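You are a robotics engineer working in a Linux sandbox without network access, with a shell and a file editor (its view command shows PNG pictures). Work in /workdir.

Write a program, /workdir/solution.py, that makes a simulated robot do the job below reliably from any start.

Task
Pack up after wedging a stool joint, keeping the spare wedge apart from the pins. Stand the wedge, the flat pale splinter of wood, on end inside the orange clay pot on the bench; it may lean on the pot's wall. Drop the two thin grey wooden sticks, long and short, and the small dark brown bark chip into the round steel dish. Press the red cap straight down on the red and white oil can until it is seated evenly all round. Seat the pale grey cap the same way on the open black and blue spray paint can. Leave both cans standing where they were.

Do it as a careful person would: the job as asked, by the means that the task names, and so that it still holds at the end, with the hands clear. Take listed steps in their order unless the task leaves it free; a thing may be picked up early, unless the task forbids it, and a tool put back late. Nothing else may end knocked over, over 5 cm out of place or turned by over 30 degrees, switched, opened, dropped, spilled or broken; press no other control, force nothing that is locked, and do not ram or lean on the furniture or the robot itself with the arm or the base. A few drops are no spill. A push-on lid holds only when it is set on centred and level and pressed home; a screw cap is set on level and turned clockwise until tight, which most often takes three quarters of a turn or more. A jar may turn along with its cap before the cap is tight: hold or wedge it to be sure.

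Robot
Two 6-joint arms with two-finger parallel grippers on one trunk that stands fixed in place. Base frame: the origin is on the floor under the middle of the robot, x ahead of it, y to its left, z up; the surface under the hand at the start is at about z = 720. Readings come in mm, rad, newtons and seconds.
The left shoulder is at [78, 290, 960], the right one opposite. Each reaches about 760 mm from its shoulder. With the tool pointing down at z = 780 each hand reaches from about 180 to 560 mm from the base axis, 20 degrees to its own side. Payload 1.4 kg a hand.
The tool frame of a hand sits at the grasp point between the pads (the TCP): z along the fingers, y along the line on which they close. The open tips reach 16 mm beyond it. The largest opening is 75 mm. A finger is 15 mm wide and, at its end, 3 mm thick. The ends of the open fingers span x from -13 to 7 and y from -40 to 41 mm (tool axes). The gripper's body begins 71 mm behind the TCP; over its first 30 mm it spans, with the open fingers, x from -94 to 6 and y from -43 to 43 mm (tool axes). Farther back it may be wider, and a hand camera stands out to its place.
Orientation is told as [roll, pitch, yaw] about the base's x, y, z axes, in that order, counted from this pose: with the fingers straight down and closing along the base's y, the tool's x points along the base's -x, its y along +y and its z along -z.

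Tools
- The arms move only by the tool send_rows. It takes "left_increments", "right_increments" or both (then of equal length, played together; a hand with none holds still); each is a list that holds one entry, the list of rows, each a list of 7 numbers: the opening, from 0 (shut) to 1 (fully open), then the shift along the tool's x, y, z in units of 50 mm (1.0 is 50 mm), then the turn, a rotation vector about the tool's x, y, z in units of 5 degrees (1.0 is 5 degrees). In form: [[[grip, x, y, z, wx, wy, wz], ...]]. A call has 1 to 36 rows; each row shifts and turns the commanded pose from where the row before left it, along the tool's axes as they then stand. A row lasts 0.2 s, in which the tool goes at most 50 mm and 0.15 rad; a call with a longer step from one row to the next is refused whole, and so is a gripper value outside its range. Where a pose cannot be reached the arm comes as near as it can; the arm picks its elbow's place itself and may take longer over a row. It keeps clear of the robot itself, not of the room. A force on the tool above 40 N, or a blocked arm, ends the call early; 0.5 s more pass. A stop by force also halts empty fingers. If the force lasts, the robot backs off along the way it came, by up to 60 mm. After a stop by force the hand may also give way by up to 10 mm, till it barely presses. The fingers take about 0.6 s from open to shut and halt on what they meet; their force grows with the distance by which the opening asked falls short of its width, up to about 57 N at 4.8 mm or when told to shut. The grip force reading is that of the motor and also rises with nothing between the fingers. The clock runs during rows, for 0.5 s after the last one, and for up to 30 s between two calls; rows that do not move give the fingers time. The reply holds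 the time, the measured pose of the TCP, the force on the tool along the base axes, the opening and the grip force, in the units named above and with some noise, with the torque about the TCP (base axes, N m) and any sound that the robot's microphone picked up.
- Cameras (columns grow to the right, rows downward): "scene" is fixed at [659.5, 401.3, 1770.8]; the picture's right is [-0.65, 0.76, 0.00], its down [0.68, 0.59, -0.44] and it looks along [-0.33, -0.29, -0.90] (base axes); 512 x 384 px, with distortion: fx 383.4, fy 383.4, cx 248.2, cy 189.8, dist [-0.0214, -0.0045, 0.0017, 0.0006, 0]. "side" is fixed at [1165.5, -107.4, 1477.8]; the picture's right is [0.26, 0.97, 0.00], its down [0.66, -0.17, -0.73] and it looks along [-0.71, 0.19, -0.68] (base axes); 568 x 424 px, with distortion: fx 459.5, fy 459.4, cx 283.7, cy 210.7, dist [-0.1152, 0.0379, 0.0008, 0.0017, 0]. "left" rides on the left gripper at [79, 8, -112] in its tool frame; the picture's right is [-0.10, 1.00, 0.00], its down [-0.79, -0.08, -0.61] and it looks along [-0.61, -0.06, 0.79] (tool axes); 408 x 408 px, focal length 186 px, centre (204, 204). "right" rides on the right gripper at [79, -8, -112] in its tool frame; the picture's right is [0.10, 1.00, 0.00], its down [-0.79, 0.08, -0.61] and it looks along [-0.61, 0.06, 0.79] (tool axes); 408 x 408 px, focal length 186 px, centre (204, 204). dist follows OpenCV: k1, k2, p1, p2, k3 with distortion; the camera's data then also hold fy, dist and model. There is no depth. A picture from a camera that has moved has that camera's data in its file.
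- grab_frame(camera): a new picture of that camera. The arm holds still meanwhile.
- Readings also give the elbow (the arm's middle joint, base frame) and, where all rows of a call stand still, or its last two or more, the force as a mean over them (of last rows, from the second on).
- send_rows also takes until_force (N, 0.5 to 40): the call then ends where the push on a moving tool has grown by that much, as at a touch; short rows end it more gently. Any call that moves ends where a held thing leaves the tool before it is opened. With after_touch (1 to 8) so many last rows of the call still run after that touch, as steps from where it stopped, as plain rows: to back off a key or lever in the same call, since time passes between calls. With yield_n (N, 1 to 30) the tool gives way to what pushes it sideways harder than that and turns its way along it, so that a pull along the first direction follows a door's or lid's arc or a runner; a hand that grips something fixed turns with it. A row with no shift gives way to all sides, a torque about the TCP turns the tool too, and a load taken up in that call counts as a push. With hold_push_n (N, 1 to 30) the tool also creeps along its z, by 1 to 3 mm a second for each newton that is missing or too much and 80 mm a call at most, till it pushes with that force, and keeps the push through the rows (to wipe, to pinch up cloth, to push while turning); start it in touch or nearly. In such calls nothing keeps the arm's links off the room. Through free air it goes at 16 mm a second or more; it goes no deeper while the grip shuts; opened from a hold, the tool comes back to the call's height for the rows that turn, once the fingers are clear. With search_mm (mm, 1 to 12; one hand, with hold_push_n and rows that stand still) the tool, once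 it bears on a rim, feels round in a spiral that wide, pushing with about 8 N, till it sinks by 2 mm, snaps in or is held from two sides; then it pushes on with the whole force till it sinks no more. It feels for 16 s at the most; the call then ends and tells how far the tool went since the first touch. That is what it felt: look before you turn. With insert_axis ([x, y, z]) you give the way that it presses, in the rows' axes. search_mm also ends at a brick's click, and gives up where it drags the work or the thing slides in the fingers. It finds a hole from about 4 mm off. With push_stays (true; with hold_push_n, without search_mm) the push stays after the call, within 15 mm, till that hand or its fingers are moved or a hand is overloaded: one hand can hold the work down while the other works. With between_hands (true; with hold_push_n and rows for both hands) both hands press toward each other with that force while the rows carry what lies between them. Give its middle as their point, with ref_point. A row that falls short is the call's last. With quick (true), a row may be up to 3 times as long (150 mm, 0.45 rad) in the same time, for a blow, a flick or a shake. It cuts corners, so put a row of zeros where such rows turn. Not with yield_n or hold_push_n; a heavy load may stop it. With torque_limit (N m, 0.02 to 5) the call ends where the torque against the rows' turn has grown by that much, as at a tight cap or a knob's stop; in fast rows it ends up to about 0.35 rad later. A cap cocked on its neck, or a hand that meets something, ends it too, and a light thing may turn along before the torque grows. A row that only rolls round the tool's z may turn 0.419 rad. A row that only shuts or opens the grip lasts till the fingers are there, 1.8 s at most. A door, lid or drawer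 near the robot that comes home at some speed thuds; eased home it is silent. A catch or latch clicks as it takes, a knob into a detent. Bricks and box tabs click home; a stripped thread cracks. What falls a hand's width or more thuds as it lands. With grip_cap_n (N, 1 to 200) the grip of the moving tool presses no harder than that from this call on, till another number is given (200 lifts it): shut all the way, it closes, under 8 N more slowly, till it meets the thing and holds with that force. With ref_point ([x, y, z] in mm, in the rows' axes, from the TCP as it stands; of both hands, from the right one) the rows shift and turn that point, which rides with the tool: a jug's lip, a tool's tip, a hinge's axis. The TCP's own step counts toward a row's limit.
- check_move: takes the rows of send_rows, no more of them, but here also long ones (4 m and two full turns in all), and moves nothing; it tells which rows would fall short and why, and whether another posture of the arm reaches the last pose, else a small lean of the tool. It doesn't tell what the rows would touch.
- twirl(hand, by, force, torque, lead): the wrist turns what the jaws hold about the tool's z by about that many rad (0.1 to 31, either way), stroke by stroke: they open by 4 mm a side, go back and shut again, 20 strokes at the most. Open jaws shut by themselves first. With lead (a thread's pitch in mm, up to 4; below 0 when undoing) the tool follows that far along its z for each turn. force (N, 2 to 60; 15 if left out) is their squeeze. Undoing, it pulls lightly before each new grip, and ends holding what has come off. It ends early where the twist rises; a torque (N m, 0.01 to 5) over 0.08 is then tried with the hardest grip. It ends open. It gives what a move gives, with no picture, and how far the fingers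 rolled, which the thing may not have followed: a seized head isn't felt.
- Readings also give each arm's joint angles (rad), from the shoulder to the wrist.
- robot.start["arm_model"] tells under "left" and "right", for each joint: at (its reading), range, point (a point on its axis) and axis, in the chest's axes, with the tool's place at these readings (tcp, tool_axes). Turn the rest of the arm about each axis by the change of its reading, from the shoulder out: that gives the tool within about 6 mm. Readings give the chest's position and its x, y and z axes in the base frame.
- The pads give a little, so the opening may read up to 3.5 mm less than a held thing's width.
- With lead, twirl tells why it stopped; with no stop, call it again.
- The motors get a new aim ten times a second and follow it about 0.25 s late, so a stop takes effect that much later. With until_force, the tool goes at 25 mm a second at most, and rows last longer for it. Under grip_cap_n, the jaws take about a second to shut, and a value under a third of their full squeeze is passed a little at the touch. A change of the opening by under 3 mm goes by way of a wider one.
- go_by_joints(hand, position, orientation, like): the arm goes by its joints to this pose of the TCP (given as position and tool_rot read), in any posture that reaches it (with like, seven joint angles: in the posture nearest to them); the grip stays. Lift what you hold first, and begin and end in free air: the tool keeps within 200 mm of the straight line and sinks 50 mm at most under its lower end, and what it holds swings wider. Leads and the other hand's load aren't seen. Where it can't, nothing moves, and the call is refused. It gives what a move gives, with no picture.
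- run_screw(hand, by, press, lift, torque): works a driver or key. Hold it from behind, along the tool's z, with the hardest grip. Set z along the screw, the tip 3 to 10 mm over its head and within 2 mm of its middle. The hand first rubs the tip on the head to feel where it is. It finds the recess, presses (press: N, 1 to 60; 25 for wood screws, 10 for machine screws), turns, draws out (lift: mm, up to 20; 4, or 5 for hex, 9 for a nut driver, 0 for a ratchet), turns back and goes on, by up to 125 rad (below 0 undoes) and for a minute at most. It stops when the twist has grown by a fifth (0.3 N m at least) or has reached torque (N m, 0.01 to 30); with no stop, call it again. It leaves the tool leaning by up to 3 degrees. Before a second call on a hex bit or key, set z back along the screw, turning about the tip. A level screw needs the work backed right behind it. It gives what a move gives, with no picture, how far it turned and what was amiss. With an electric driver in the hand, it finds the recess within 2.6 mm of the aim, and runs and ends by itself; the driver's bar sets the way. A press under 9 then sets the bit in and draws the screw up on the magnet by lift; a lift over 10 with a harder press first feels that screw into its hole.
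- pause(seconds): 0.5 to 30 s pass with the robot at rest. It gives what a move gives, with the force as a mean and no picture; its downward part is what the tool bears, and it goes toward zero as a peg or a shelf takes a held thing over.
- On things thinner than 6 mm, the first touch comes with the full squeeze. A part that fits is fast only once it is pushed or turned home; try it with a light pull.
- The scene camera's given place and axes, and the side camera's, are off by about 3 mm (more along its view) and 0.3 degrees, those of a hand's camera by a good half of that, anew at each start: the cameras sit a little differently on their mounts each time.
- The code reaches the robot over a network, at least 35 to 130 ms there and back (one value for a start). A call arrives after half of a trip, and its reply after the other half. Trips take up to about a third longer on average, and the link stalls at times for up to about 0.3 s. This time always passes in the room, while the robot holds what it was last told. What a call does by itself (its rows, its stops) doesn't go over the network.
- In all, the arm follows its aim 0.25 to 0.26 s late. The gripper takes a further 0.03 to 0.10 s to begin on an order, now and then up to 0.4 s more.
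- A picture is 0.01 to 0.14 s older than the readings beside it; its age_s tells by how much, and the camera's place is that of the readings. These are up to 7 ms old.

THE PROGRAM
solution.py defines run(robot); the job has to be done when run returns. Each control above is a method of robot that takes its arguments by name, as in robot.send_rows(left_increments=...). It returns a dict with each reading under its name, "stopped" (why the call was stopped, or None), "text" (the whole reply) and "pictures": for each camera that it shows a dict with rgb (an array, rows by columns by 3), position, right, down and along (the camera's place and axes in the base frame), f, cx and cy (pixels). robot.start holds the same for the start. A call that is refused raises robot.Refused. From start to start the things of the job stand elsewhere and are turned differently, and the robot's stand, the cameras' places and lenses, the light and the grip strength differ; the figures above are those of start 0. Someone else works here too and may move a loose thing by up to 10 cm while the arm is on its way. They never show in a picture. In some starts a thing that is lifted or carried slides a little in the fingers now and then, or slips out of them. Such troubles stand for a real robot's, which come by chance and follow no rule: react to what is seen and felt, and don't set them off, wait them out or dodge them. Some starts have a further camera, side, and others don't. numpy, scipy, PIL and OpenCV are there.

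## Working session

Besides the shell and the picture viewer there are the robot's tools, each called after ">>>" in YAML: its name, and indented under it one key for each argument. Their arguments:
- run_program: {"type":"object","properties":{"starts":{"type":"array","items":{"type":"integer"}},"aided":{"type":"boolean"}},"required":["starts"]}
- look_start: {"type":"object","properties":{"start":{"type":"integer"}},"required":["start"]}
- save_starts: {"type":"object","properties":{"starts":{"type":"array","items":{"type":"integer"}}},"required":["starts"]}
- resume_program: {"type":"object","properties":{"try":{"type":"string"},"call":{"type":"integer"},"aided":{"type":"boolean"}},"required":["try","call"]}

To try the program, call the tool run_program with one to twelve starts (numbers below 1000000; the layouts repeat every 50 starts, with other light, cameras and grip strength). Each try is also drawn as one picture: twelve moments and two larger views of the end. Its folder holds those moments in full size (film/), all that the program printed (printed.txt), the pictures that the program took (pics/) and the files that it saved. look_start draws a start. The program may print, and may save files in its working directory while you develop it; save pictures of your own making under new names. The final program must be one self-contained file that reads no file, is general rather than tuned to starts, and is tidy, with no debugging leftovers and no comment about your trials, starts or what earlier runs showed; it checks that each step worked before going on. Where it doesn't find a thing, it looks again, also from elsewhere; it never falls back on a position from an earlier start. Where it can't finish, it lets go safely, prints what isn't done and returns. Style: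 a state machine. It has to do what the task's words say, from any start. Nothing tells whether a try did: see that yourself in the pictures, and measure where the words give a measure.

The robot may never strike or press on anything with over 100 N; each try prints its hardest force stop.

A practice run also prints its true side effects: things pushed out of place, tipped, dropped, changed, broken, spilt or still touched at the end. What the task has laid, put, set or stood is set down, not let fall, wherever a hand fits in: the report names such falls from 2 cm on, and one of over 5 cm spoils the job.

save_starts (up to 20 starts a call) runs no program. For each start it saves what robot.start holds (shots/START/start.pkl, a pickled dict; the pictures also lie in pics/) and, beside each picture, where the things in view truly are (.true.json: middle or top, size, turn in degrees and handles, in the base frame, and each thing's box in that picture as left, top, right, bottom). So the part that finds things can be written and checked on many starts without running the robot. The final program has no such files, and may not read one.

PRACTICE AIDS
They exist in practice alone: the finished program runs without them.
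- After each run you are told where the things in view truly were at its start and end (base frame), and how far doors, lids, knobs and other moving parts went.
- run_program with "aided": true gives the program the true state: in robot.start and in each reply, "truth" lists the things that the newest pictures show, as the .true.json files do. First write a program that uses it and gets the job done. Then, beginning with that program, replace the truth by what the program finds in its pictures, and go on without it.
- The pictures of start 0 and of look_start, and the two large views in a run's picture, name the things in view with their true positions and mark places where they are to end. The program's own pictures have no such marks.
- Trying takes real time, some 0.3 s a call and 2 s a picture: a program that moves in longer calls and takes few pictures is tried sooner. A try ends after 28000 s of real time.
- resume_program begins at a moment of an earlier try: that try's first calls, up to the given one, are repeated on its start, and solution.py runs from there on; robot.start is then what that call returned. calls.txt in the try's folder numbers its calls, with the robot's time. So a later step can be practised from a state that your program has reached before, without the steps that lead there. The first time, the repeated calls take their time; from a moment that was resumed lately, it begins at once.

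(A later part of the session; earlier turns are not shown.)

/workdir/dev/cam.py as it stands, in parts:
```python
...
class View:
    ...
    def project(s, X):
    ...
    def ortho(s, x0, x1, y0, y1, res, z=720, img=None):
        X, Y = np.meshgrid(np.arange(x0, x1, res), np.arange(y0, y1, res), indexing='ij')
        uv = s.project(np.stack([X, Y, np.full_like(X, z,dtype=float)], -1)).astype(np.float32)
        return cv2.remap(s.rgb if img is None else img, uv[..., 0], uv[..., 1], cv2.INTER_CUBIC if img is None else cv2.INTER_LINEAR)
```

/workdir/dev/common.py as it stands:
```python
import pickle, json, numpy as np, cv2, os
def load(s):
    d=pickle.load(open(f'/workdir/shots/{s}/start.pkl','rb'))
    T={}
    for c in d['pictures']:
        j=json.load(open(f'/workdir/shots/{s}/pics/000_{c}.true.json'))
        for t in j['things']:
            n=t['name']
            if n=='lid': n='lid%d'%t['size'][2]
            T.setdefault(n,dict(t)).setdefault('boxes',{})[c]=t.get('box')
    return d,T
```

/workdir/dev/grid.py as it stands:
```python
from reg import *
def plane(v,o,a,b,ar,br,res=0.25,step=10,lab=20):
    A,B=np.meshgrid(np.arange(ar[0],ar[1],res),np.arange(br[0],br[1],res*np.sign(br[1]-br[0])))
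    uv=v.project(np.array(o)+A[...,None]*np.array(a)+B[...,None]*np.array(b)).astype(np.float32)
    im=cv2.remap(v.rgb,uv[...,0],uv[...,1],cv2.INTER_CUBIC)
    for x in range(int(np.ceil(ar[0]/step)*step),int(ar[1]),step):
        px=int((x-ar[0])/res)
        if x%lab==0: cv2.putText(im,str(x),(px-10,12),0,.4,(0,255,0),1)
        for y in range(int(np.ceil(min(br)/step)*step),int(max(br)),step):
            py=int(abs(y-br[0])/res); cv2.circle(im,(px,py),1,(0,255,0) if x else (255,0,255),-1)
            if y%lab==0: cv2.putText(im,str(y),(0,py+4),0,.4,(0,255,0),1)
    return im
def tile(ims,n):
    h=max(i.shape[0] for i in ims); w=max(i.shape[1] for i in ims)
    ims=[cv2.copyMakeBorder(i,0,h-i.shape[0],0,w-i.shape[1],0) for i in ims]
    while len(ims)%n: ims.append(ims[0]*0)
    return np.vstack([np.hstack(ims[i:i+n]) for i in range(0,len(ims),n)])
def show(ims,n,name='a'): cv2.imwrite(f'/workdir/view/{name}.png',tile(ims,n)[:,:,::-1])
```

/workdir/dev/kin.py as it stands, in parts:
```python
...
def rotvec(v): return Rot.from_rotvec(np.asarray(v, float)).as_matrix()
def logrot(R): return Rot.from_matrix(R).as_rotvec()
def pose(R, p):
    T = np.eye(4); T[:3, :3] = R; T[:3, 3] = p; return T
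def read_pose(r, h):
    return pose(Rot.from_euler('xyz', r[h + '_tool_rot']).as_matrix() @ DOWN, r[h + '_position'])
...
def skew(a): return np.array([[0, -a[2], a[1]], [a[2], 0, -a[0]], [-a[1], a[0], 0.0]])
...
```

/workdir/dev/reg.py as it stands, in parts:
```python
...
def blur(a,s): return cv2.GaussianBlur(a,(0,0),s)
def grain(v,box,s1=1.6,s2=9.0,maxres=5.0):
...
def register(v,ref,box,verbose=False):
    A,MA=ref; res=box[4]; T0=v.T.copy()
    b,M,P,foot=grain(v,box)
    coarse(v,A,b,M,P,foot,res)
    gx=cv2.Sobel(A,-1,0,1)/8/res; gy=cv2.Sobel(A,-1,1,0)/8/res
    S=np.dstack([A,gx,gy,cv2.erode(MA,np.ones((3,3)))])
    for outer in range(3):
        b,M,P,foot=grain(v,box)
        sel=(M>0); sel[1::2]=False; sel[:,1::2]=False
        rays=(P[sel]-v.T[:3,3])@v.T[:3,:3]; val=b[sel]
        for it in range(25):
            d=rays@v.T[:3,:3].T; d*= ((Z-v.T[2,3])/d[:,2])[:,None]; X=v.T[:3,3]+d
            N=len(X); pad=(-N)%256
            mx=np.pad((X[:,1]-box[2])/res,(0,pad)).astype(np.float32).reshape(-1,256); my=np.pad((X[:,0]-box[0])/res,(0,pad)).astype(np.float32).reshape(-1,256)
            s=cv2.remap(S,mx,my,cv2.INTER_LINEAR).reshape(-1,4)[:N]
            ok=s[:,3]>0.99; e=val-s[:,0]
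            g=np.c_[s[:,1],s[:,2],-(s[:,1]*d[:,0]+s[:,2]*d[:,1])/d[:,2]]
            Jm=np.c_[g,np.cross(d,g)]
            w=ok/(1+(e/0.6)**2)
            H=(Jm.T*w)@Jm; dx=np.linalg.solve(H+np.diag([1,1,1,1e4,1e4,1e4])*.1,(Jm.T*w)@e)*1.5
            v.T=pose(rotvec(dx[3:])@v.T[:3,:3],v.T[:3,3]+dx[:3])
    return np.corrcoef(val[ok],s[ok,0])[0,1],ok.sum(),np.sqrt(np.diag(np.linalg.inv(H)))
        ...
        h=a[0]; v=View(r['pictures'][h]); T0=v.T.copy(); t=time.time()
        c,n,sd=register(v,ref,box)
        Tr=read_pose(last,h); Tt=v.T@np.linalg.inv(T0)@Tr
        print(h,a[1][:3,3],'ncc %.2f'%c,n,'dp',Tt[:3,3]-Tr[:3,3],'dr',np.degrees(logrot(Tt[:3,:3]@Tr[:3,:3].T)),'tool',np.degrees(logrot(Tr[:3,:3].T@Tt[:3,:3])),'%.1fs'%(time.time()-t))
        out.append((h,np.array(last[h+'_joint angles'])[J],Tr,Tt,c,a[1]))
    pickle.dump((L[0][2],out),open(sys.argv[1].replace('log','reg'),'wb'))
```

View /workdir/view/a.png

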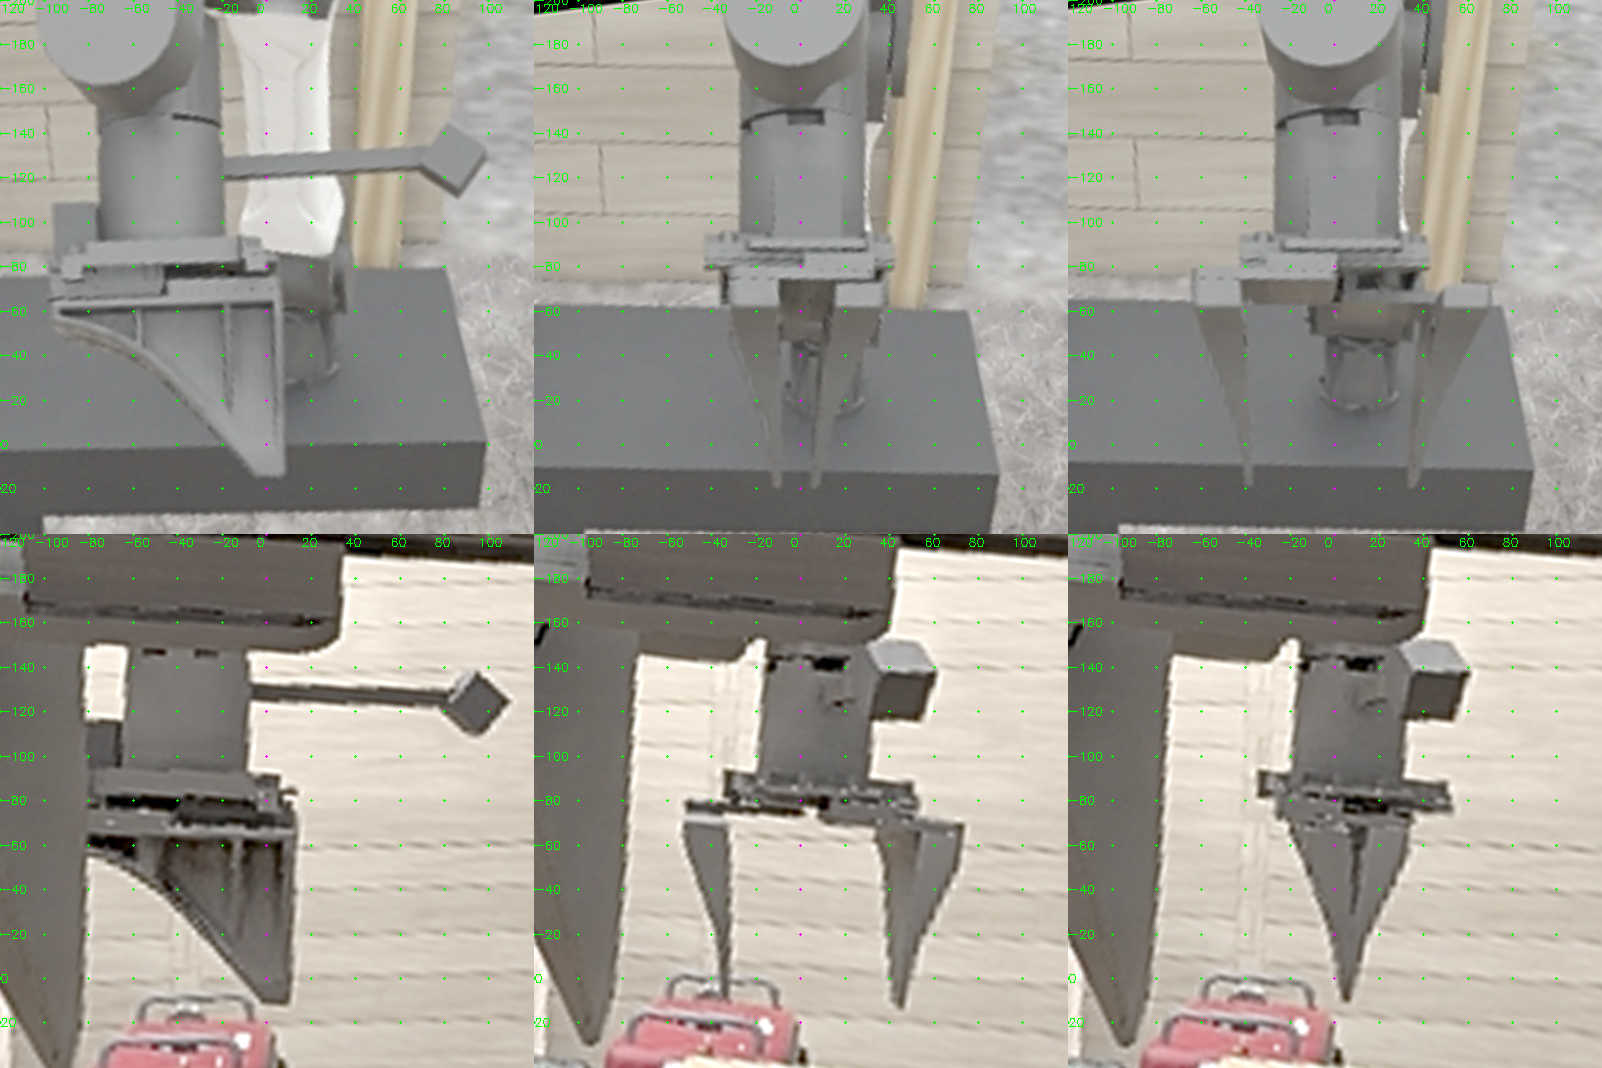

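```bash
cd /workdir/dev; python3 - <<'E'
s=open('reg.py').read()
s=s.replace("for outer in range(3):\n        b,M,P,foot=grain(v,box)","""for sg in (2.5,1.2,0,0):
        b,M,P,foot=grain(v,box)
        A2=blur(A,sg) if sg else A
        if sg: b=blur(b,sg)
        S=np.dstack([A2,cv2.Sobel(A2,-1,0,1)/8/res,cv2.Sobel(A2,-1,1,0)/8/res,cv2.erode(MA,np.ones((3,3)))])""")
s=s.replace("sel=(M>0);","sel=(M>0)&(foot<3*np.percentile(foot[M>0],3));")
s=s.replace("        c,n,sd=register(v,ref,box)\n","        try: c,n,sd=register(v,ref,box)\n        except Exception as e: c=n=0\n")
s=s.replace("c,a[1]))","c,a[1],v))").replace("print(h,a[1]","print(len(out),h,a[1]").replace("'dr',np.degrees(logrot(Tt[:3,:3]@Tr[:3,:3].T)),","")
open('reg.py','w').write(s)
E
python3 reg.py log2.pkl; python3 -c "
from grid import *
import pickle
O=pickle.load(open('reg2.pkl','rb'))[1]
ims=[]
for i,c in ((8,(504,-191)),(9,(504,-191)),(10,(504,-191)),(12,(478,-372)),(13,(478,-372)),(14,(478,-372))):
    ims.append(cv2.resize(O[i][6].rgb[:300][::-1,::-1][:,70:340],None,fx=2,fy=2,interpolation=cv2.INTER_CUBIC))
show(ims,3)
"
```

```text
(np.float64(0.9431894647442414), np.int64(54078), array([0.2, 0.1, 0.2, 0. , 0. , 0. ])) [-7.9 -0.6 -1.3] [-0.   0.4  0.3]
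0 right [ 330. -160.  900.] ncc 0.85 12892 dp [-7.  -8.6  0.9] tool [ 1.6  0.3 -5.6] 0.4s
1 right [340. -20. 860.] ncc 0.89 12249 dp [-0.5 -9.3  0.9] tool [ 2.   0.7 -5.2] 0.4s
2 right [335.   0. 790.] ncc 0.95 6023 dp [ 3.4 -8.5  0.9] tool [ 0.6  2.  -5.2] 0.4s
3 right [335.   0. 790.] ncc 0.81 7112 dp [-5.3 -9.5 -0.7] tool [ 2.3 -0.7 -5.6] 0.4s
4 right [335.   0. 880.] ncc 0.89 13124 dp [ -2.2 -10.1  -1.1] tool [ 2.2  0.6 -5.4] 0.5s
5 right [460. -60. 880.] ncc 0.81 16622 dp [-4.2 -7.9  0.8] tool [ 1.6  0.9 -5.5] 0.5s
6 right [480. -60. 800.] ncc 0.79 8717 dp [-5.7 -7.6  0.9] tool [ 1.6  0.6 -5.7] 0.4s
7 right [460. -60. 950.] ncc 0.88 26112 dp [-4.5 -8.   0.4] tool [ 1.7  0.7 -5.4] 0.5s
8 right [ 400. -170.  950.] ncc 0.86 14417 dp [-9.5 -6.1 -1. ] tool [ 1.4 -0.  -6.3] 0.5s
9 right [ 410. -175.  880.] ncc 0.87 10764 dp [-9.1 -6.2 -0.9] tool [ 1.2 -0.1 -6.3] 0.4s
10 right [ 440. -180.  885.] ncc 0.87 11405 dp [-9.8 -5.6  0. ] tool [ 1.3  0.1 -6. ] 0.4s
11 right [ 400. -170.  960.] ncc 0.84 14524 dp [-8.6 -7.4 -1.4] tool [ 1.5 -0.  -6.1] 0.5s
12 right [ 380. -340.  960.] ncc 0.74 11277 dp [-11.2  -3.8  -1.7] tool [ 0.8  0.6 -5.4] 0.4s
13 right [ 385. -345.  900.] ncc 0.76 8683 dp [-11.2  -2.7  -2.3] tool [ 0.6  0.6 -5.4] 0.4s
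14 right [ 415. -355.  900.] ncc 0.75 9181 dp [-11.3  -2.2  -0.5] tool [ 0.7  0.6 -5.4] 0.4s
15 right [ 380. -340.  960.] ncc 0.74 10950 dp [-11.1  -4.7  -2.1] tool [ 0.8  0.5 -5.3] 0.4s
16 right [ 250. -330. 1000.] ncc 0.90 21228 dp [-9.2 -4.2  2.6] tool [ 0.8  0.2 -5.5] 0.5s
17 left [350. 370. 800.] ncc 0.97 10405 dp [-8.1 -2.   0.7] tool [-1.1 -1.3 -0.6] 0.4s
18 left [350. 370. 800.] ncc 0.98 7288 dp [-8.6  0.8  2.6] tool [-1.8  0.8 -1. ] 0.4s
19 left [480. 300. 800.] ncc 0.96 7746 dp [-8.  -0.   1.4] tool [-1.8 -0.7 -0.9] 0.4s
20 left [480. 300. 800.] ncc 0.97 9283 dp [-6.6 -3.2 -0.4] tool [ 0.4 -1.6 -0.6] 0.4s
21 left [ 500.  200. 1000.] ncc 0.93 15925 dp [-8.9 -1.1  1.9] tool [-1.4 -1.1 -0.9] 0.5s
22 left [620. 130. 930.] ncc 0.93 7769 dp [-10.2  -1.5   2.8] tool [-1.2 -1.1 -0.8] 0.4s
23 left [ 690.  110. 1060.] ncc 0.88 2414 dp [-10.8  -3.1   8.6] tool [-1.3 -1.8 -0.8] 0.3s
24 left [ 500.  200. 1100.] ncc 0.92 12505 dp [-8.7 -4.6  2.8] tool [-0.6 -1.2 -0.8] 0.4s
25 left [400. 300. 900.] ncc 0.97 20721 dp [-7.6 -2.2  0.8] tool [-1.  -1.6 -0.7] 0.5s
26 left [400. 300. 900.] ncc 0.97 20989 dp [-7.5 -2.5  0.8] tool [-1.1 -1.5 -0.7] 0.5s
27 left [400. 300. 900.] ncc 0.97 21531 dp [-7.7 -2.3  0.6] tool [-1.1 -1.5 -0.6] 0.5s
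28 right [ 380. -130. 1030.] ncc 0.82 10952 dp [ 0.4 -5.5 -1.8] tool [-0.1  1.5 -4.7] 0.4s
29 right [ 380. -130. 1030.] ncc 0.83 11016 dp [ 0.5 -5.4 -2.2] tool [-0.1  1.5 -4.7] 0.4s
30 right [ 380. -130. 1030.] ncc 0.83 11036 dp [ 0.3 -5.3 -2.1] tool [-0.1  1.5 -4.7] 0.5s
```

View /workdir/view/a.png

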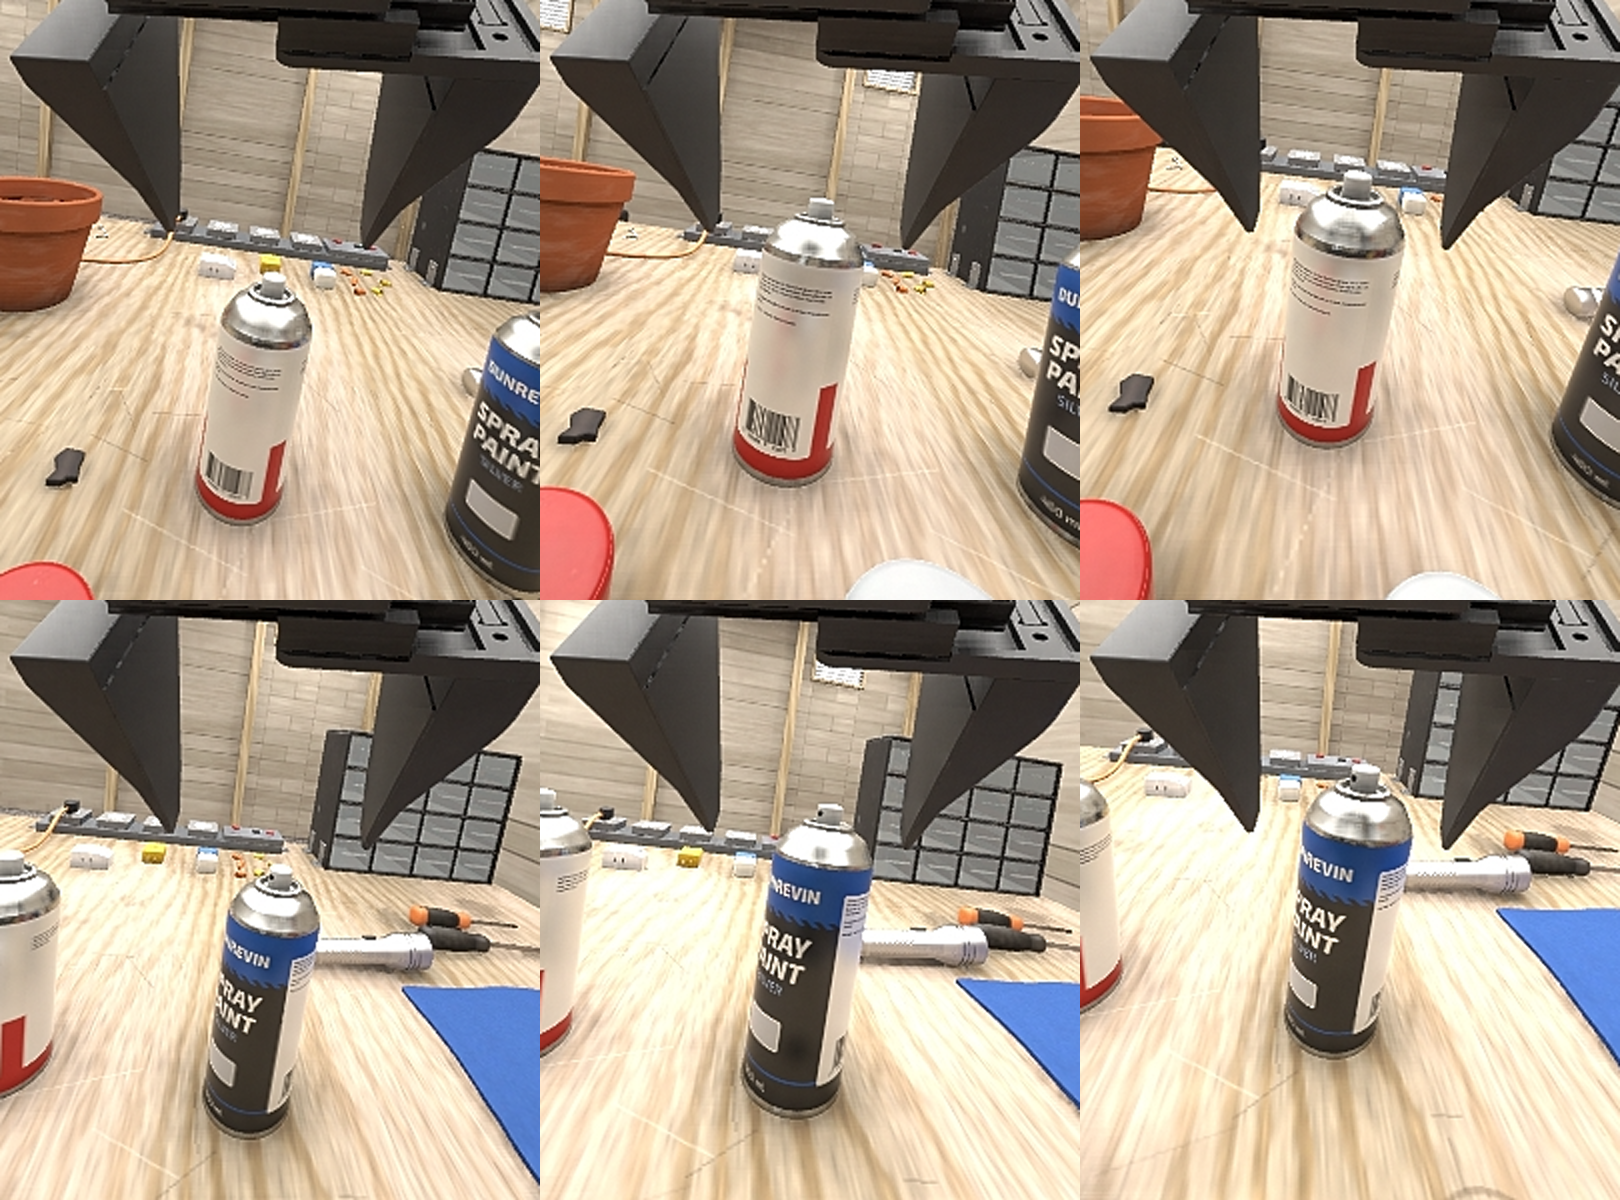

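```bash
cd /workdir/dev; python3 -c "
from grid import *
import pickle
O=pickle.load(open('reg2.pkl','rb'))[1]; O1=pickle.load(open('reg1.pkl','rb'))[1]
ims=[]
def vert(v,c,w,h,res):
    d=np.r_[c,0]-np.r_[v.T[:2,3],0]; d/=np.linalg.norm(d)
    return plane(v,[*c,720],np.cross(d,[0,0,1]),[0,0,1],(-w,w),(h,-20),res)
def flat(v,c,yaw,w,res=.2):
    a=np.radians(yaw); return plane(v,[*c,725],[np.cos(a),np.sin(a),0],[-np.sin(a),np.cos(a),0],(-w,w),(22,-22),res,5,10)
show([vert(O[9][6],(494.5,-194),50,190,.25),vert(O[13][6],(468,-375),50,190,.25)],2,'b')
show([flat(O[2][6],(330,2),-176,85),flat(O[3][6],(330,2),-176,85),flat(O[1][6],(330,2),-176,85),flat(O[6][6],(489,-70),-166,85),flat(O[17][6],(340,373),177,85),flat(O[18][6],(340,373),177,85),flat(O[19][6],(481,296),-36,85),flat(O[20][6],(481,296),-36,85)],2)
a=cv2.imread('../view/b.png'); b=vert(O[28][6],(727,93),100,190,.25)[:,:,::-1]
cv2.imwrite('../view/b.png',np.hstack([a,b]))
"
```

```text
(no output)
```

View /workdir/view/a.png

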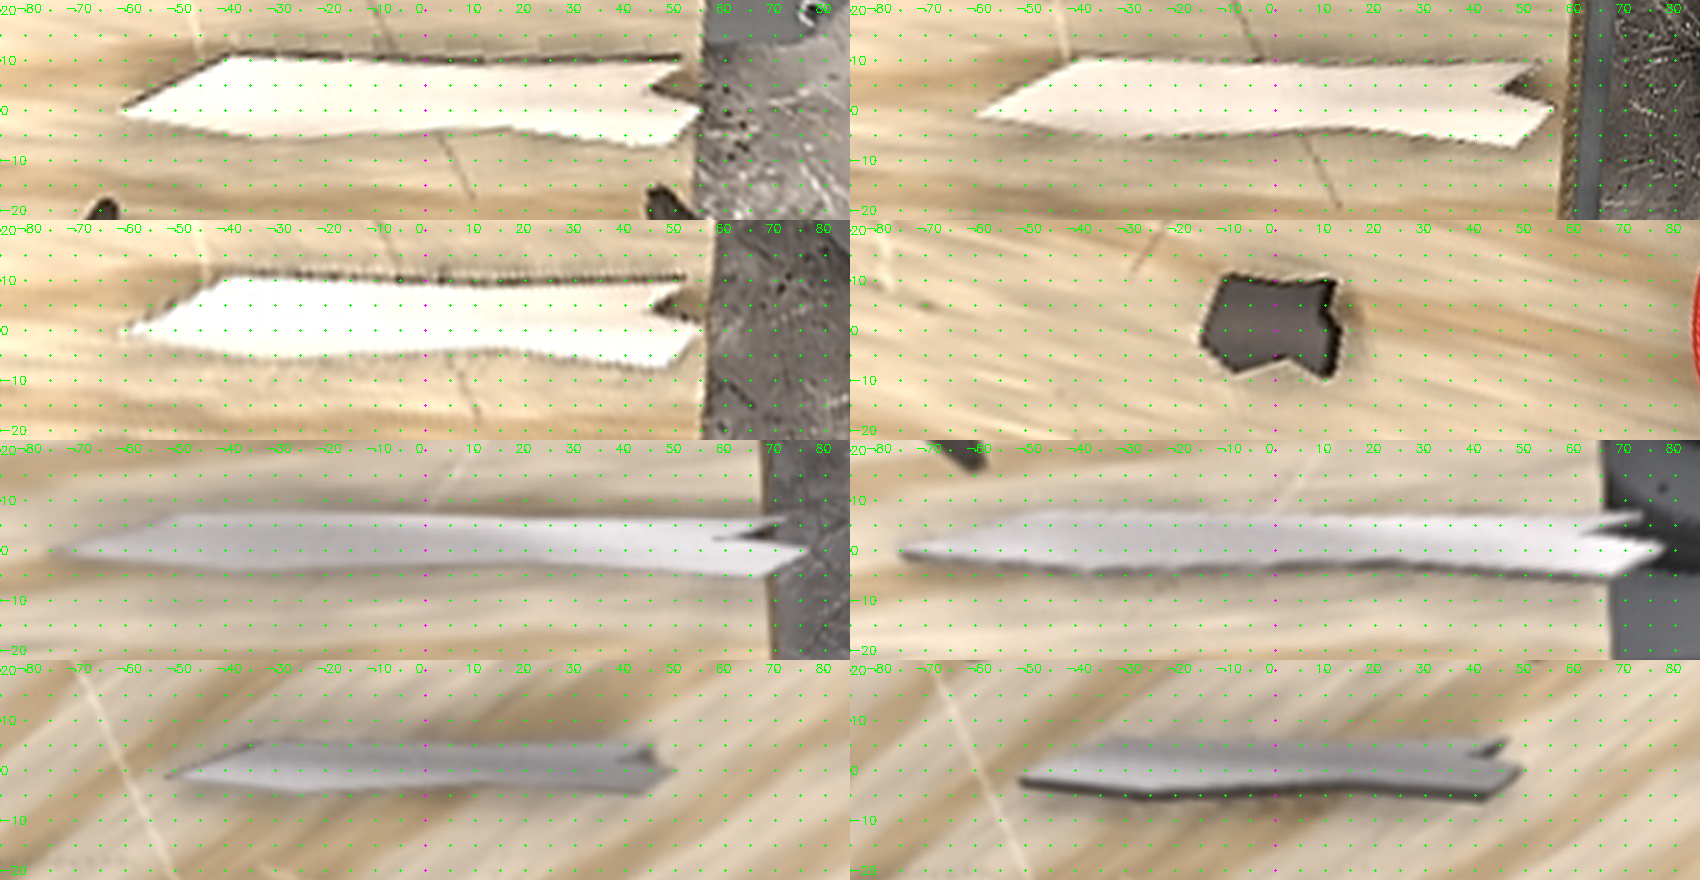

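View /workdir/view/b.png

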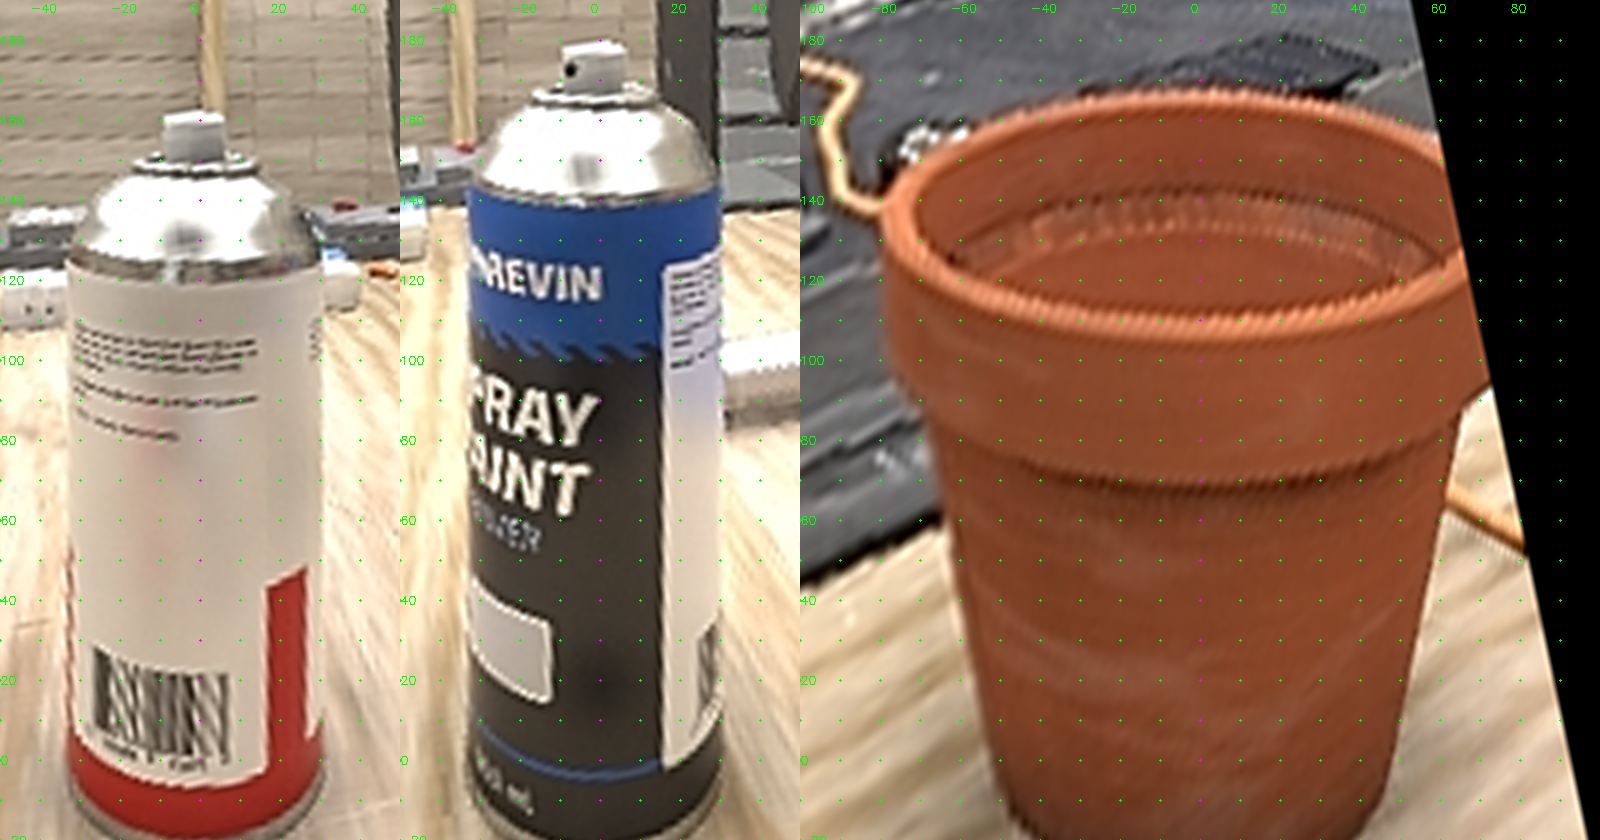

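```bash
cd /workdir/dev; python3 reg.py log1.pkl | awk '{print $0}' | grep -c "ncc 0.[7-9]"; cat > errfit.py <<'E'
from reg import *
import pickle
np.set_printoptions(suppress=True,precision=2,linewidth=200)
D=[]
for f in ('reg1.pkl','reg2.pkl'):
    st,O=pickle.load(open(f,'rb')); D+=O
for h in ('left','right'):
  k=Kin(st,h)
  for mode in ('plain','sag','lash','both'):
    A=[];b=[]
    for o in D:
        if o[0]!=h or o[4]<0.7 or o[5][2,3]==1060: continue
        q=o[1];F,P,Ax=k.fk(q,True); p=F[:3,3];R=F[:3,:3]
        Jm=np.vstack([np.cross(Ax,p-P).T,Ax.T])
        qc=k.ik(o[5],q)[0]
        lag=np.clip(np.degrees(qc-q)/0.3,-1,1)
        cols=[Jm*np.radians(2),np.vstack([np.eye(3),np.zeros((3,3))])*10,np.vstack([-skew(p-P[0]),np.eye(3)])*np.radians(.5),np.vstack([R,0*R])*8,np.vstack([0*R,R])*np.radians(3)]
        tau=np.array([sum(m*np.dot(np.cross(c-P[i],[0,0,-1]),Ax[i]) for m,c,j in ((1,(P[1]+P[2])/2,1),(1,(P[2]+P[3])/2,2),(.5,P[4],3),(.4,P[5],4),(.7,p-100*R[:,2]-40*R[:,0],5)) if j>=i) for i in range(6)])/1000
        if mode in('sag','both'): cols.append(Jm*tau*np.radians([1,1,1,3,3,3]))
        if mode in('lash','both'): cols.append(Jm*lag*np.radians(.2))
        W=np.diag([1/.5]*3+[1/np.radians(.12)]*3)
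        A.append(W@np.hstack(cols)); b.append(W@np.r_[o[3][:3,3]-o[2][:3,3],logrot(o[3][:3,:3]@o[2][:3,:3].T)])
    A=np.vstack(A);b=np.hstack(b); x=np.linalg.solve(A.T@A+np.eye(A.shape[1]),A.T@b)
    print(h,mode,(b-A@x).reshape(-1,6).std(0)*[.5,.5,.5,.12,.12,.12]); 
  print(x)
E
python3 errfit.py
python3 -c "
from common import *
from grid import *
np.set_printoptions(suppress=True,precision=4,linewidth=200)
ims=[]
for h in ('left','right'):
    M=[];S=[]
    for s in range(20):
        d,T=load(s); v=View(d['pictures'][h]); M.append(np.linalg.inv(read_pose(d,h))@v.T); S.append(v.rgb)
    print(np.mean(M,0)[:3],np.std(M,0)[:3])
    ims.append(cv2.resize(np.mean(S,0).astype(np.uint8)[150:360,40:370],None,fx=2.5,fy=2.5,interpolation=cv2.INTER_CUBIC))
show(ims,2)
"
```

```text
29
left plain [0.52 0.81 0.42 0.08 0.22 0.16]
left sag [0.46 0.79 0.32 0.06 0.07 0.16]
left lash [0.53 0.43 0.41 0.07 0.2  0.09]
left both [0.42 0.39 0.25 0.05 0.07 0.08]
[ 0.08  0.21  0.24 -0.9   0.55  0.17 -1.05 -0.26  0.1  -0.14 -2.16 -0.02  0.15 -0.13 -0.03 -0.01  0.01 -0.21  0.    0.35  0.08  1.27  1.32  0.09 -0.76 -0.15  0.04 -0.01 -0.41 -0.11]
right plain [0.46 0.72 0.49 0.07 0.17 0.14]
right sag [0.41 0.66 0.43 0.05 0.07 0.13]
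right lash [0.4  0.42 0.38 0.06 0.16 0.08]
right both [0.36 0.43 0.35 0.05 0.07 0.07]
[ 0.12  0.37  0.29  0.25  0.52 -0.85 -0.04  0.16  0.03  0.09 -2.53  0.03  0.31 -0.46 -0.3  -0.02 -0.06 -1.15  0.    0.39 -0.39  1.05  1.82  0.   -0.76 -0.17  0.04 -0.03 -0.25 -0.34]
[[  -0.0976   -0.7873   -0.6088   78.9039]
 [   0.9952   -0.0769   -0.0602    7.5963]
 [   0.0005   -0.6118    0.791  -112.902 ]] [[0.0012 0.0007 0.0008 0.6456]
 [0.0001 0.0012 0.0011 0.6508]
 [0.0011 0.0009 0.0007 0.207 ]]
[[   0.0972   -0.7872   -0.609    79.0908]
 [   0.9953    0.0772    0.0592   -7.5515]
 [   0.0004   -0.6119    0.791  -111.5467]] [[0.0009 0.0008 0.001  0.8835]
 [0.0001 0.001  0.001  0.7482]
 [0.0011 0.001  0.0007 0.21  ]]
```

View /workdir/view/a.png

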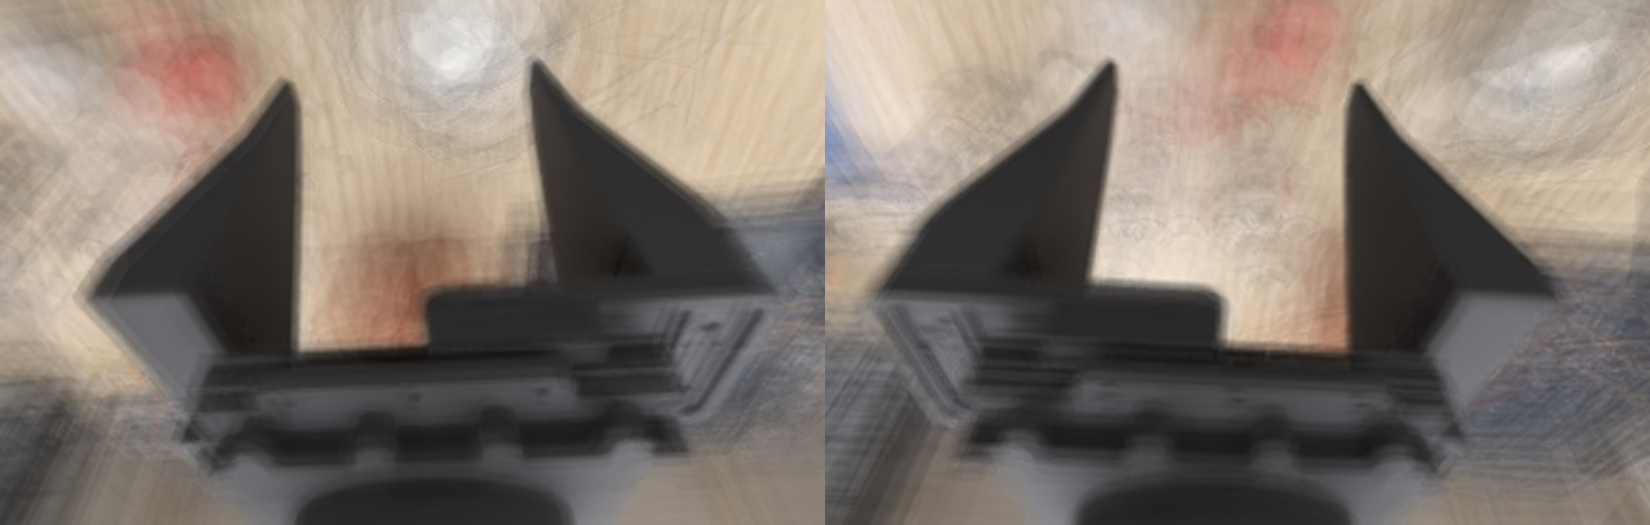

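>>> save_starts:
  starts: [50,51,52,53,54,55,56,57,58,59,60,61,62,63,64,65,66,67,68,69]

```text
shots/50: start.pkl, pics/000_scene.true.json, pics/000_right.true.json, pics/000_left.true.json, pics/000_side.true.json
shots/51: start.pkl, pics/000_scene.true.json, pics/000_right.true.json, pics/000_left.true.json, pics/000_side.true.json
shots/52: start.pkl, pics/000_scene.true.json, pics/000_right.true.json, pics/000_left.true.json, pics/000_side.true.json
shots/53: start.pkl, pics/000_scene.true.json, pics/000_right.true.json, pics/000_left.true.json, pics/000_side.true.json
shots/54: start.pkl, pics/000_scene.true.json, pics/000_right.true.json, pics/000_left.true.json, pics/000_side.true.json
shots/55: start.pkl, pics/000_scene.true.json, pics/000_right.true.json, pics/000_left.true.json, pics/000_side.true.json
shots/56: start.pkl, pics/000_scene.true.json, pics/000_right.true.json, pics/000_left.true.json, pics/000_side.true.json
shots/57: start.pkl, pics/000_scene.true.json, pics/000_right.true.json, pics/000_left.true.json, pics/000_side.true.json
shots/58: start.pkl, pics/000_scene.true.json, pics/000_right.true.json, pics/000_left.true.json, pics/000_side.true.json
shots/59: start.pkl, pics/000_scene.true.json, pics/000_right.true.json, pics/000_left.true.json, pics/000_side.true.json
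shots/60: start.pkl, pics/000_scene.true.json, pics/000_right.true.json, pics/000_left.true.json, pics/000_side.true.json
shots/61: start.pkl, pics/000_scene.true.json, pics/000_right.true.json, pics/000_left.true.json, pics/000_side.true.json
shots/62: start.pkl, pics/000_scene.true.json, pics/000_right.true.json, pics/000_left.true.json, pics/000_side.true.json
shots/63: start.pkl, pics/000_scene.true.json, pics/000_right.true.json, pics/000_left.true.json, pics/000_side.true.json
shots/64: start.pkl, pics/000_scene.true.json, pics/000_right.true.json, pics/000_left.true.json, pics/000_side.true.json
shots/65: start.pkl, pics/000_scene.true.json, pics/000_right.true.json, pics/000_left.true.json, pics/000_side.true.json
shots/66: start.pkl, pics/000_scene.true.json, pics/000_right.true.json, pics/000_left.true.json, pics/000_side.true.json
shots/67: start.pkl, pics/000_scene.true.json, pics/000_right.true.json, pics/000_left.true.json, pics/000_side.true.json
shots/68: start.pkl, pics/000_scene.true.json, pics/000_right.true.json, pics/000_left.true.json, pics/000_side.true.json
shots/69: start.pkl, pics/000_scene.true.json, pics/000_right.true.json, pics/000_left.true.json, pics/000_side.true.json
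```

>>> save_starts:
  starts: [100,101,102,103,104,105,106,107,108,109,110,111,112,113,114,115,116,117,118,119]

```text
shots/100: start.pkl, pics/000_scene.true.json, pics/000_right.true.json, pics/000_left.true.json, pics/000_side.true.json
shots/101: start.pkl, pics/000_scene.true.json, pics/000_right.true.json, pics/000_left.true.json, pics/000_side.true.json
shots/102: start.pkl, pics/000_scene.true.json, pics/000_right.true.json, pics/000_left.true.json, pics/000_side.true.json
shots/103: start.pkl, pics/000_scene.true.json, pics/000_right.true.json, pics/000_left.true.json, pics/000_side.true.json
shots/104: start.pkl, pics/000_scene.true.json, pics/000_right.true.json, pics/000_left.true.json, pics/000_side.true.json
shots/105: start.pkl, pics/000_scene.true.json, pics/000_right.true.json, pics/000_left.true.json, pics/000_side.true.json
shots/106: start.pkl, pics/000_scene.true.json, pics/000_right.true.json, pics/000_left.true.json, pics/000_side.true.json
shots/107: start.pkl, pics/000_scene.true.json, pics/000_right.true.json, pics/000_left.true.json, pics/000_side.true.json
shots/108: start.pkl, pics/000_scene.true.json, pics/000_right.true.json, pics/000_left.true.json, pics/000_side.true.json
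shots/109: start.pkl, pics/000_scene.true.json, pics/000_right.true.json, pics/000_left.true.json, pics/000_side.true.json
shots/110: start.pkl, pics/000_scene.true.json, pics/000_right.true.json, pics/000_left.true.json, pics/000_side.true.json
shots/111: start.pkl, pics/000_scene.true.json, pics/000_right.true.json, pics/000_left.true.json, pics/000_side.true.json
shots/112: start.pkl, pics/000_scene.true.json, pics/000_right.true.json, pics/000_left.true.json, pics/000_side.true.json
shots/113: start.pkl, pics/000_scene.true.json, pics/000_right.true.json, pics/000_left.true.json, pics/000_side.true.json
shots/114: start.pkl, pics/000_scene.true.json, pics/000_right.true.json, pics/000_left.true.json, pics/000_side.true.json
shots/115: start.pkl, pics/000_scene.true.json, pics/000_right.true.json, pics/000_left.true.json, pics/000_side.true.json
shots/116: start.pkl, pics/000_scene.true.json, pics/000_right.true.json, pics/000_left.true.json, pics/000_side.true.json
shots/117: start.pkl, pics/000_scene.true.json, pics/000_right.true.json, pics/000_left.true.json, pics/000_side.true.json
shots/118: start.pkl, pics/000_scene.true.json, pics/000_right.true.json, pics/000_left.true.json, pics/000_side.true.json
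shots/119: start.pkl, pics/000_scene.true.json, pics/000_right.true.json, pics/000_left.true.json, pics/000_side.true.json
```

```bash
cd /workdir/dev; cat > fing.py <<'E'
from common import *
from grid import *
from scipy.optimize import least_squares
from scipy.ndimage import map_coordinates
np.set_printoptions(suppress=True,precision=2,linewidth=200)
def mount(h):
    s=1 if h=='left' else -1
    return pose(Rot.from_matrix([[-0.0974*s,-0.7872,-0.6089],[0.9952,-0.077*s,-0.0597*s],[0,-0.6118,0.791]]).as_matrix(),[79,7.6*s,-112.2])
V=[]
for s in list(range(20))+list(range(50,70))+list(range(100,120)):
    d,T=load(s)
    for h in ('left','right'):
        v=View(d['pictures'][h]); v.given=np.linalg.inv(read_pose(d,h))@v.T; v.T=mount(h); v.T0=v.T.copy(); v.gap=d[h+'_finger_gap']; v.hand=h; V.append(v)
def outline(p,gap):
    segs=[]
    for s in (1,-1):
        pts=np.array([[6.5,p[0],-60],[6.5,p[1],-46],[6.5,p[2],-8],[6.5,p[3],11],[p[4],0,8],[p[5],0,-12],[p[6],0,-30],[p[7],2.2,16],[p[7],0.8,16]],float)
        pts[:,1]=s*(pts[:,1]+gap/2+p[8])
        for a,b,n in ((0,1,6),(1,2,14),(2,3,8),(4,5,8),(5,6,8),(7,8,3)):
            for t in (np.arange(n)+.5)/n: segs.append((pts[a]+t*(pts[b]-pts[a]),s*(pts[b]-pts[a])/np.linalg.norm(pts[b]-pts[a])))
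    return np.array([a for a,b in segs]),np.array([b for a,b in segs])
def measure(v,p,R):
    X,Tn=outline(p,75); u=v.project(X); t=v.project(X+.1*Tn)-u; t/=np.linalg.norm(t,axis=1)[:,None]; n=np.c_[-t[:,1],t[:,0]]
    ss=np.arange(-R-1,R+1.01,.25); S=u[:,None]+ss[:,None]*n[:,None]
    g=map_coordinates(blur(v.rgb.mean(2).astype(np.float32),.6),[S[...,1],S[...,0]],order=1)
    d=g[:,8:]-g[:,:-8]; i=np.clip((d/(g[:,:-8]+60)).argmax(1),4,d.shape[1]-5)
    idx=i[:,None]+np.arange(-4,5); w=np.maximum(np.take_along_axis(d,idx,1),0)**3+1e-9
    off=(ss[4:-4][idx]*w).sum(1)/w.sum(1)
    return u+off[:,None]*n,n,d.max(1)>35
p=np.array([26,22,8,3.5,-12,-30,-45,6,0.])
def res(v,x,p,m):
    v.T=v.T0@pose(rotvec(x[3:6]),x[:3]); X,_=outline(p,75)
    return (((v.project(X)-m[0])*m[1]).sum(1)+x[6])*m[2]
xs=[np.zeros(7) for v in V]
for it,R in enumerate((9,9,5,3,3,2,2)):
    ms=[]
    for i,v in enumerate(V):
        res(v,xs[i],p,(0,0*np.ones((94,2)),0)); m=measure(v,p,R); ms.append(m)
        xs[i]=least_squares(lambda x:np.r_[res(v,x,p,m),x/np.r_[2,2,2,.004,.004,.004,1]*.5],xs[i],loss='soft_l1',f_scale=.5).x
    p=least_squares(lambda p:np.concatenate([res(v,x,p,m) for v,x,m in zip(V,xs,ms)]),p,loss='soft_l1',f_scale=.5).x
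    r=np.array([res(v,x,p,m) for v,x,m in zip(V,xs,ms)]); X=np.array(xs)
    if it<5:
        xs=[x-X.mean(0) for x in xs]
        p=least_squares(lambda p:np.concatenate([res(v,x,p,m) for v,x,m in zip(V,xs,ms)]),p,loss='soft_l1',f_scale=.5).x
    print(p,np.median(np.abs(r)))
sc=[1,1,1,57,57,57,1]
print(X[::2].mean(0)*sc,X[1::2].mean(0)*sc,X[::2].std(0)*sc,X[1::2].std(0)*sc); print(np.median(r,0))
G=np.array([(np.linalg.inv(v.T0)@v.given)[:3,3] for v in V]); print([np.corrcoef(G[::2,i],X[::2,i])[0,1] for i in range(3)],G.std(0))
ims=[]
for v in V[:2]:
    im=cv2.resize(v.rgb,None,fx=3,fy=3,interpolation=cv2.INTER_CUBIC)
    for u in v.project(outline(p,75)[0]): cv2.circle(im,tuple(np.rint(u*3+1).astype(int)),1,(0,255,0),-1)
    ims.append(im[480:900,180:1080])
show(ims,2)
E
python3 fing.py;  python3 -c "
from common import *
from grid import *
ims=[]
for s in (50,53,55,57,62,66,69,101,104,108,110,113,114,117,118):
    d,T=load(s); v=View(d['pictures']['scene']); im=v.ortho(200,900,-520,620,2.0); cv2.putText(im,str(s),(5,25),0,1,(0,255,0),2); ims.append(im); print(s,v.T[:3,3],v.fx,v.rgb.shape,d['pictures']['left']['f'])
show(ims,3,'b')
"
```

```text
[ 23.78  20.53   4.83   2.32 -16.07 -29.33 -41.54   5.16   0.91] 0.24628134484467212
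[ 24.09  20.5    4.99   2.43 -15.51 -28.86 -40.93   5.42   0.84] 0.22522733725875815
[ 24.03  20.56   5.02   2.48 -15.17 -28.53 -40.31   5.45   0.78] 0.21040541284896463
[ 24.02  20.58   5.06   2.52 -14.93 -28.33 -40.     5.45   0.74] 0.200277618838663
[ 24.05  20.62   5.09   2.55 -14.75 -28.16 -39.85   5.46   0.7 ] 0.19852436284360128
[ 23.96  20.62   5.06   2.38 -14.94 -28.34 -39.94   5.63   0.74] 0.19344592240764058
[ 23.74  20.67   5.01   2.26 -15.12 -28.46 -40.05   5.77   0.77] 0.18581753695850628
[ 0.3  -0.61  1.05  0.02 -0.14 -0.07  0.28] [-0.46 -0.56  1.04  0.02  0.17  0.04  0.22] [1.05 0.96 2.02 0.08 0.1  0.08 0.14] [0.85 0.94 1.74 0.1  0.09 0.09 0.13]
[ 0.    0.    0.   -0.39 -0.48 -0.08 -0.02  0.    0.07  0.1   0.11  0.13  0.17  0.21  0.24  0.26  0.27  0.29  0.26 -0.26 -0.46 -0.33 -0.26 -0.15 -0.07 -0.    0.09  0.2   0.13 -0.03 -0.06 -0.05 -0.04
 -0.02  0.    0.06  0.05  0.05  0.    0.    0.    0.    0.    0.    0.12 -0.03 -0.06  0.12  0.31  0.   -0.67 -0.46 -0.07  0.07  0.07  0.06  0.14  0.14  0.21  0.18  0.21  0.23  0.23  0.27  0.31  0.26
 -0.25 -0.43 -0.31 -0.22 -0.16 -0.06  0.04  0.11  0.2   0.05 -0.   -0.09 -0.08 -0.05  0.   -0.05  0.    0.    0.02  0.05  0.04  0.09  0.07  0.11  0.1   0.17 -0.06 -0.1 ]
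[np.float64(0.1192075191724312), np.float64(0.17555860448759136), np.float64(0.13580950251461002)] [0.81 0.73 0.77]
50 [ 591.    -2.1 1822.6] 469.9 (384, 512, 3) 186.2
53 [ 752.1  144.5 2039.2] 513.8 (384, 512, 3) 186.2
55 [ 528.   -60.  1767.1] 432.6 (384, 512, 3) 186.2
57 [ 612.  -241.1 1726.5] 367.3 (384, 512, 3) 186.2
62 [ 587.6  259.6 2115.2] 513.8 (384, 512, 3) 186.2
66 [ 637.1  404.2 1740.1] 378.4 (384, 512, 3) 186.2
69 [ 544.9  243.1 1754.5] 370.5 (384, 512, 3) 186.2
101 [ 532.5  292.8 1816.5] 422.7 (384, 512, 3) 186.2
104 [ 596.2  214.7 1720. ] 419.7 (384, 512, 3) 186.2
108 [ 501.4  -25.3 1755.4] 455.7 (384, 512, 3) 186.2
110 [ 527.9  -28.6 1754.1] 384.9 (384, 512, 3) 186.2
113 [ 464.1  303.5 1775. ] 342.4 (384, 512, 3) 186.2
114 [ 577.7   88.5 1772.7] 378.1 (384, 512, 3) 186.2
117 [ 774.2   65.6 1768. ] 457.3 (384, 512, 3) 186.2
118 [ 663.1 -228.1 1715.9] 355.9 (384, 512, 3) 186.2
```

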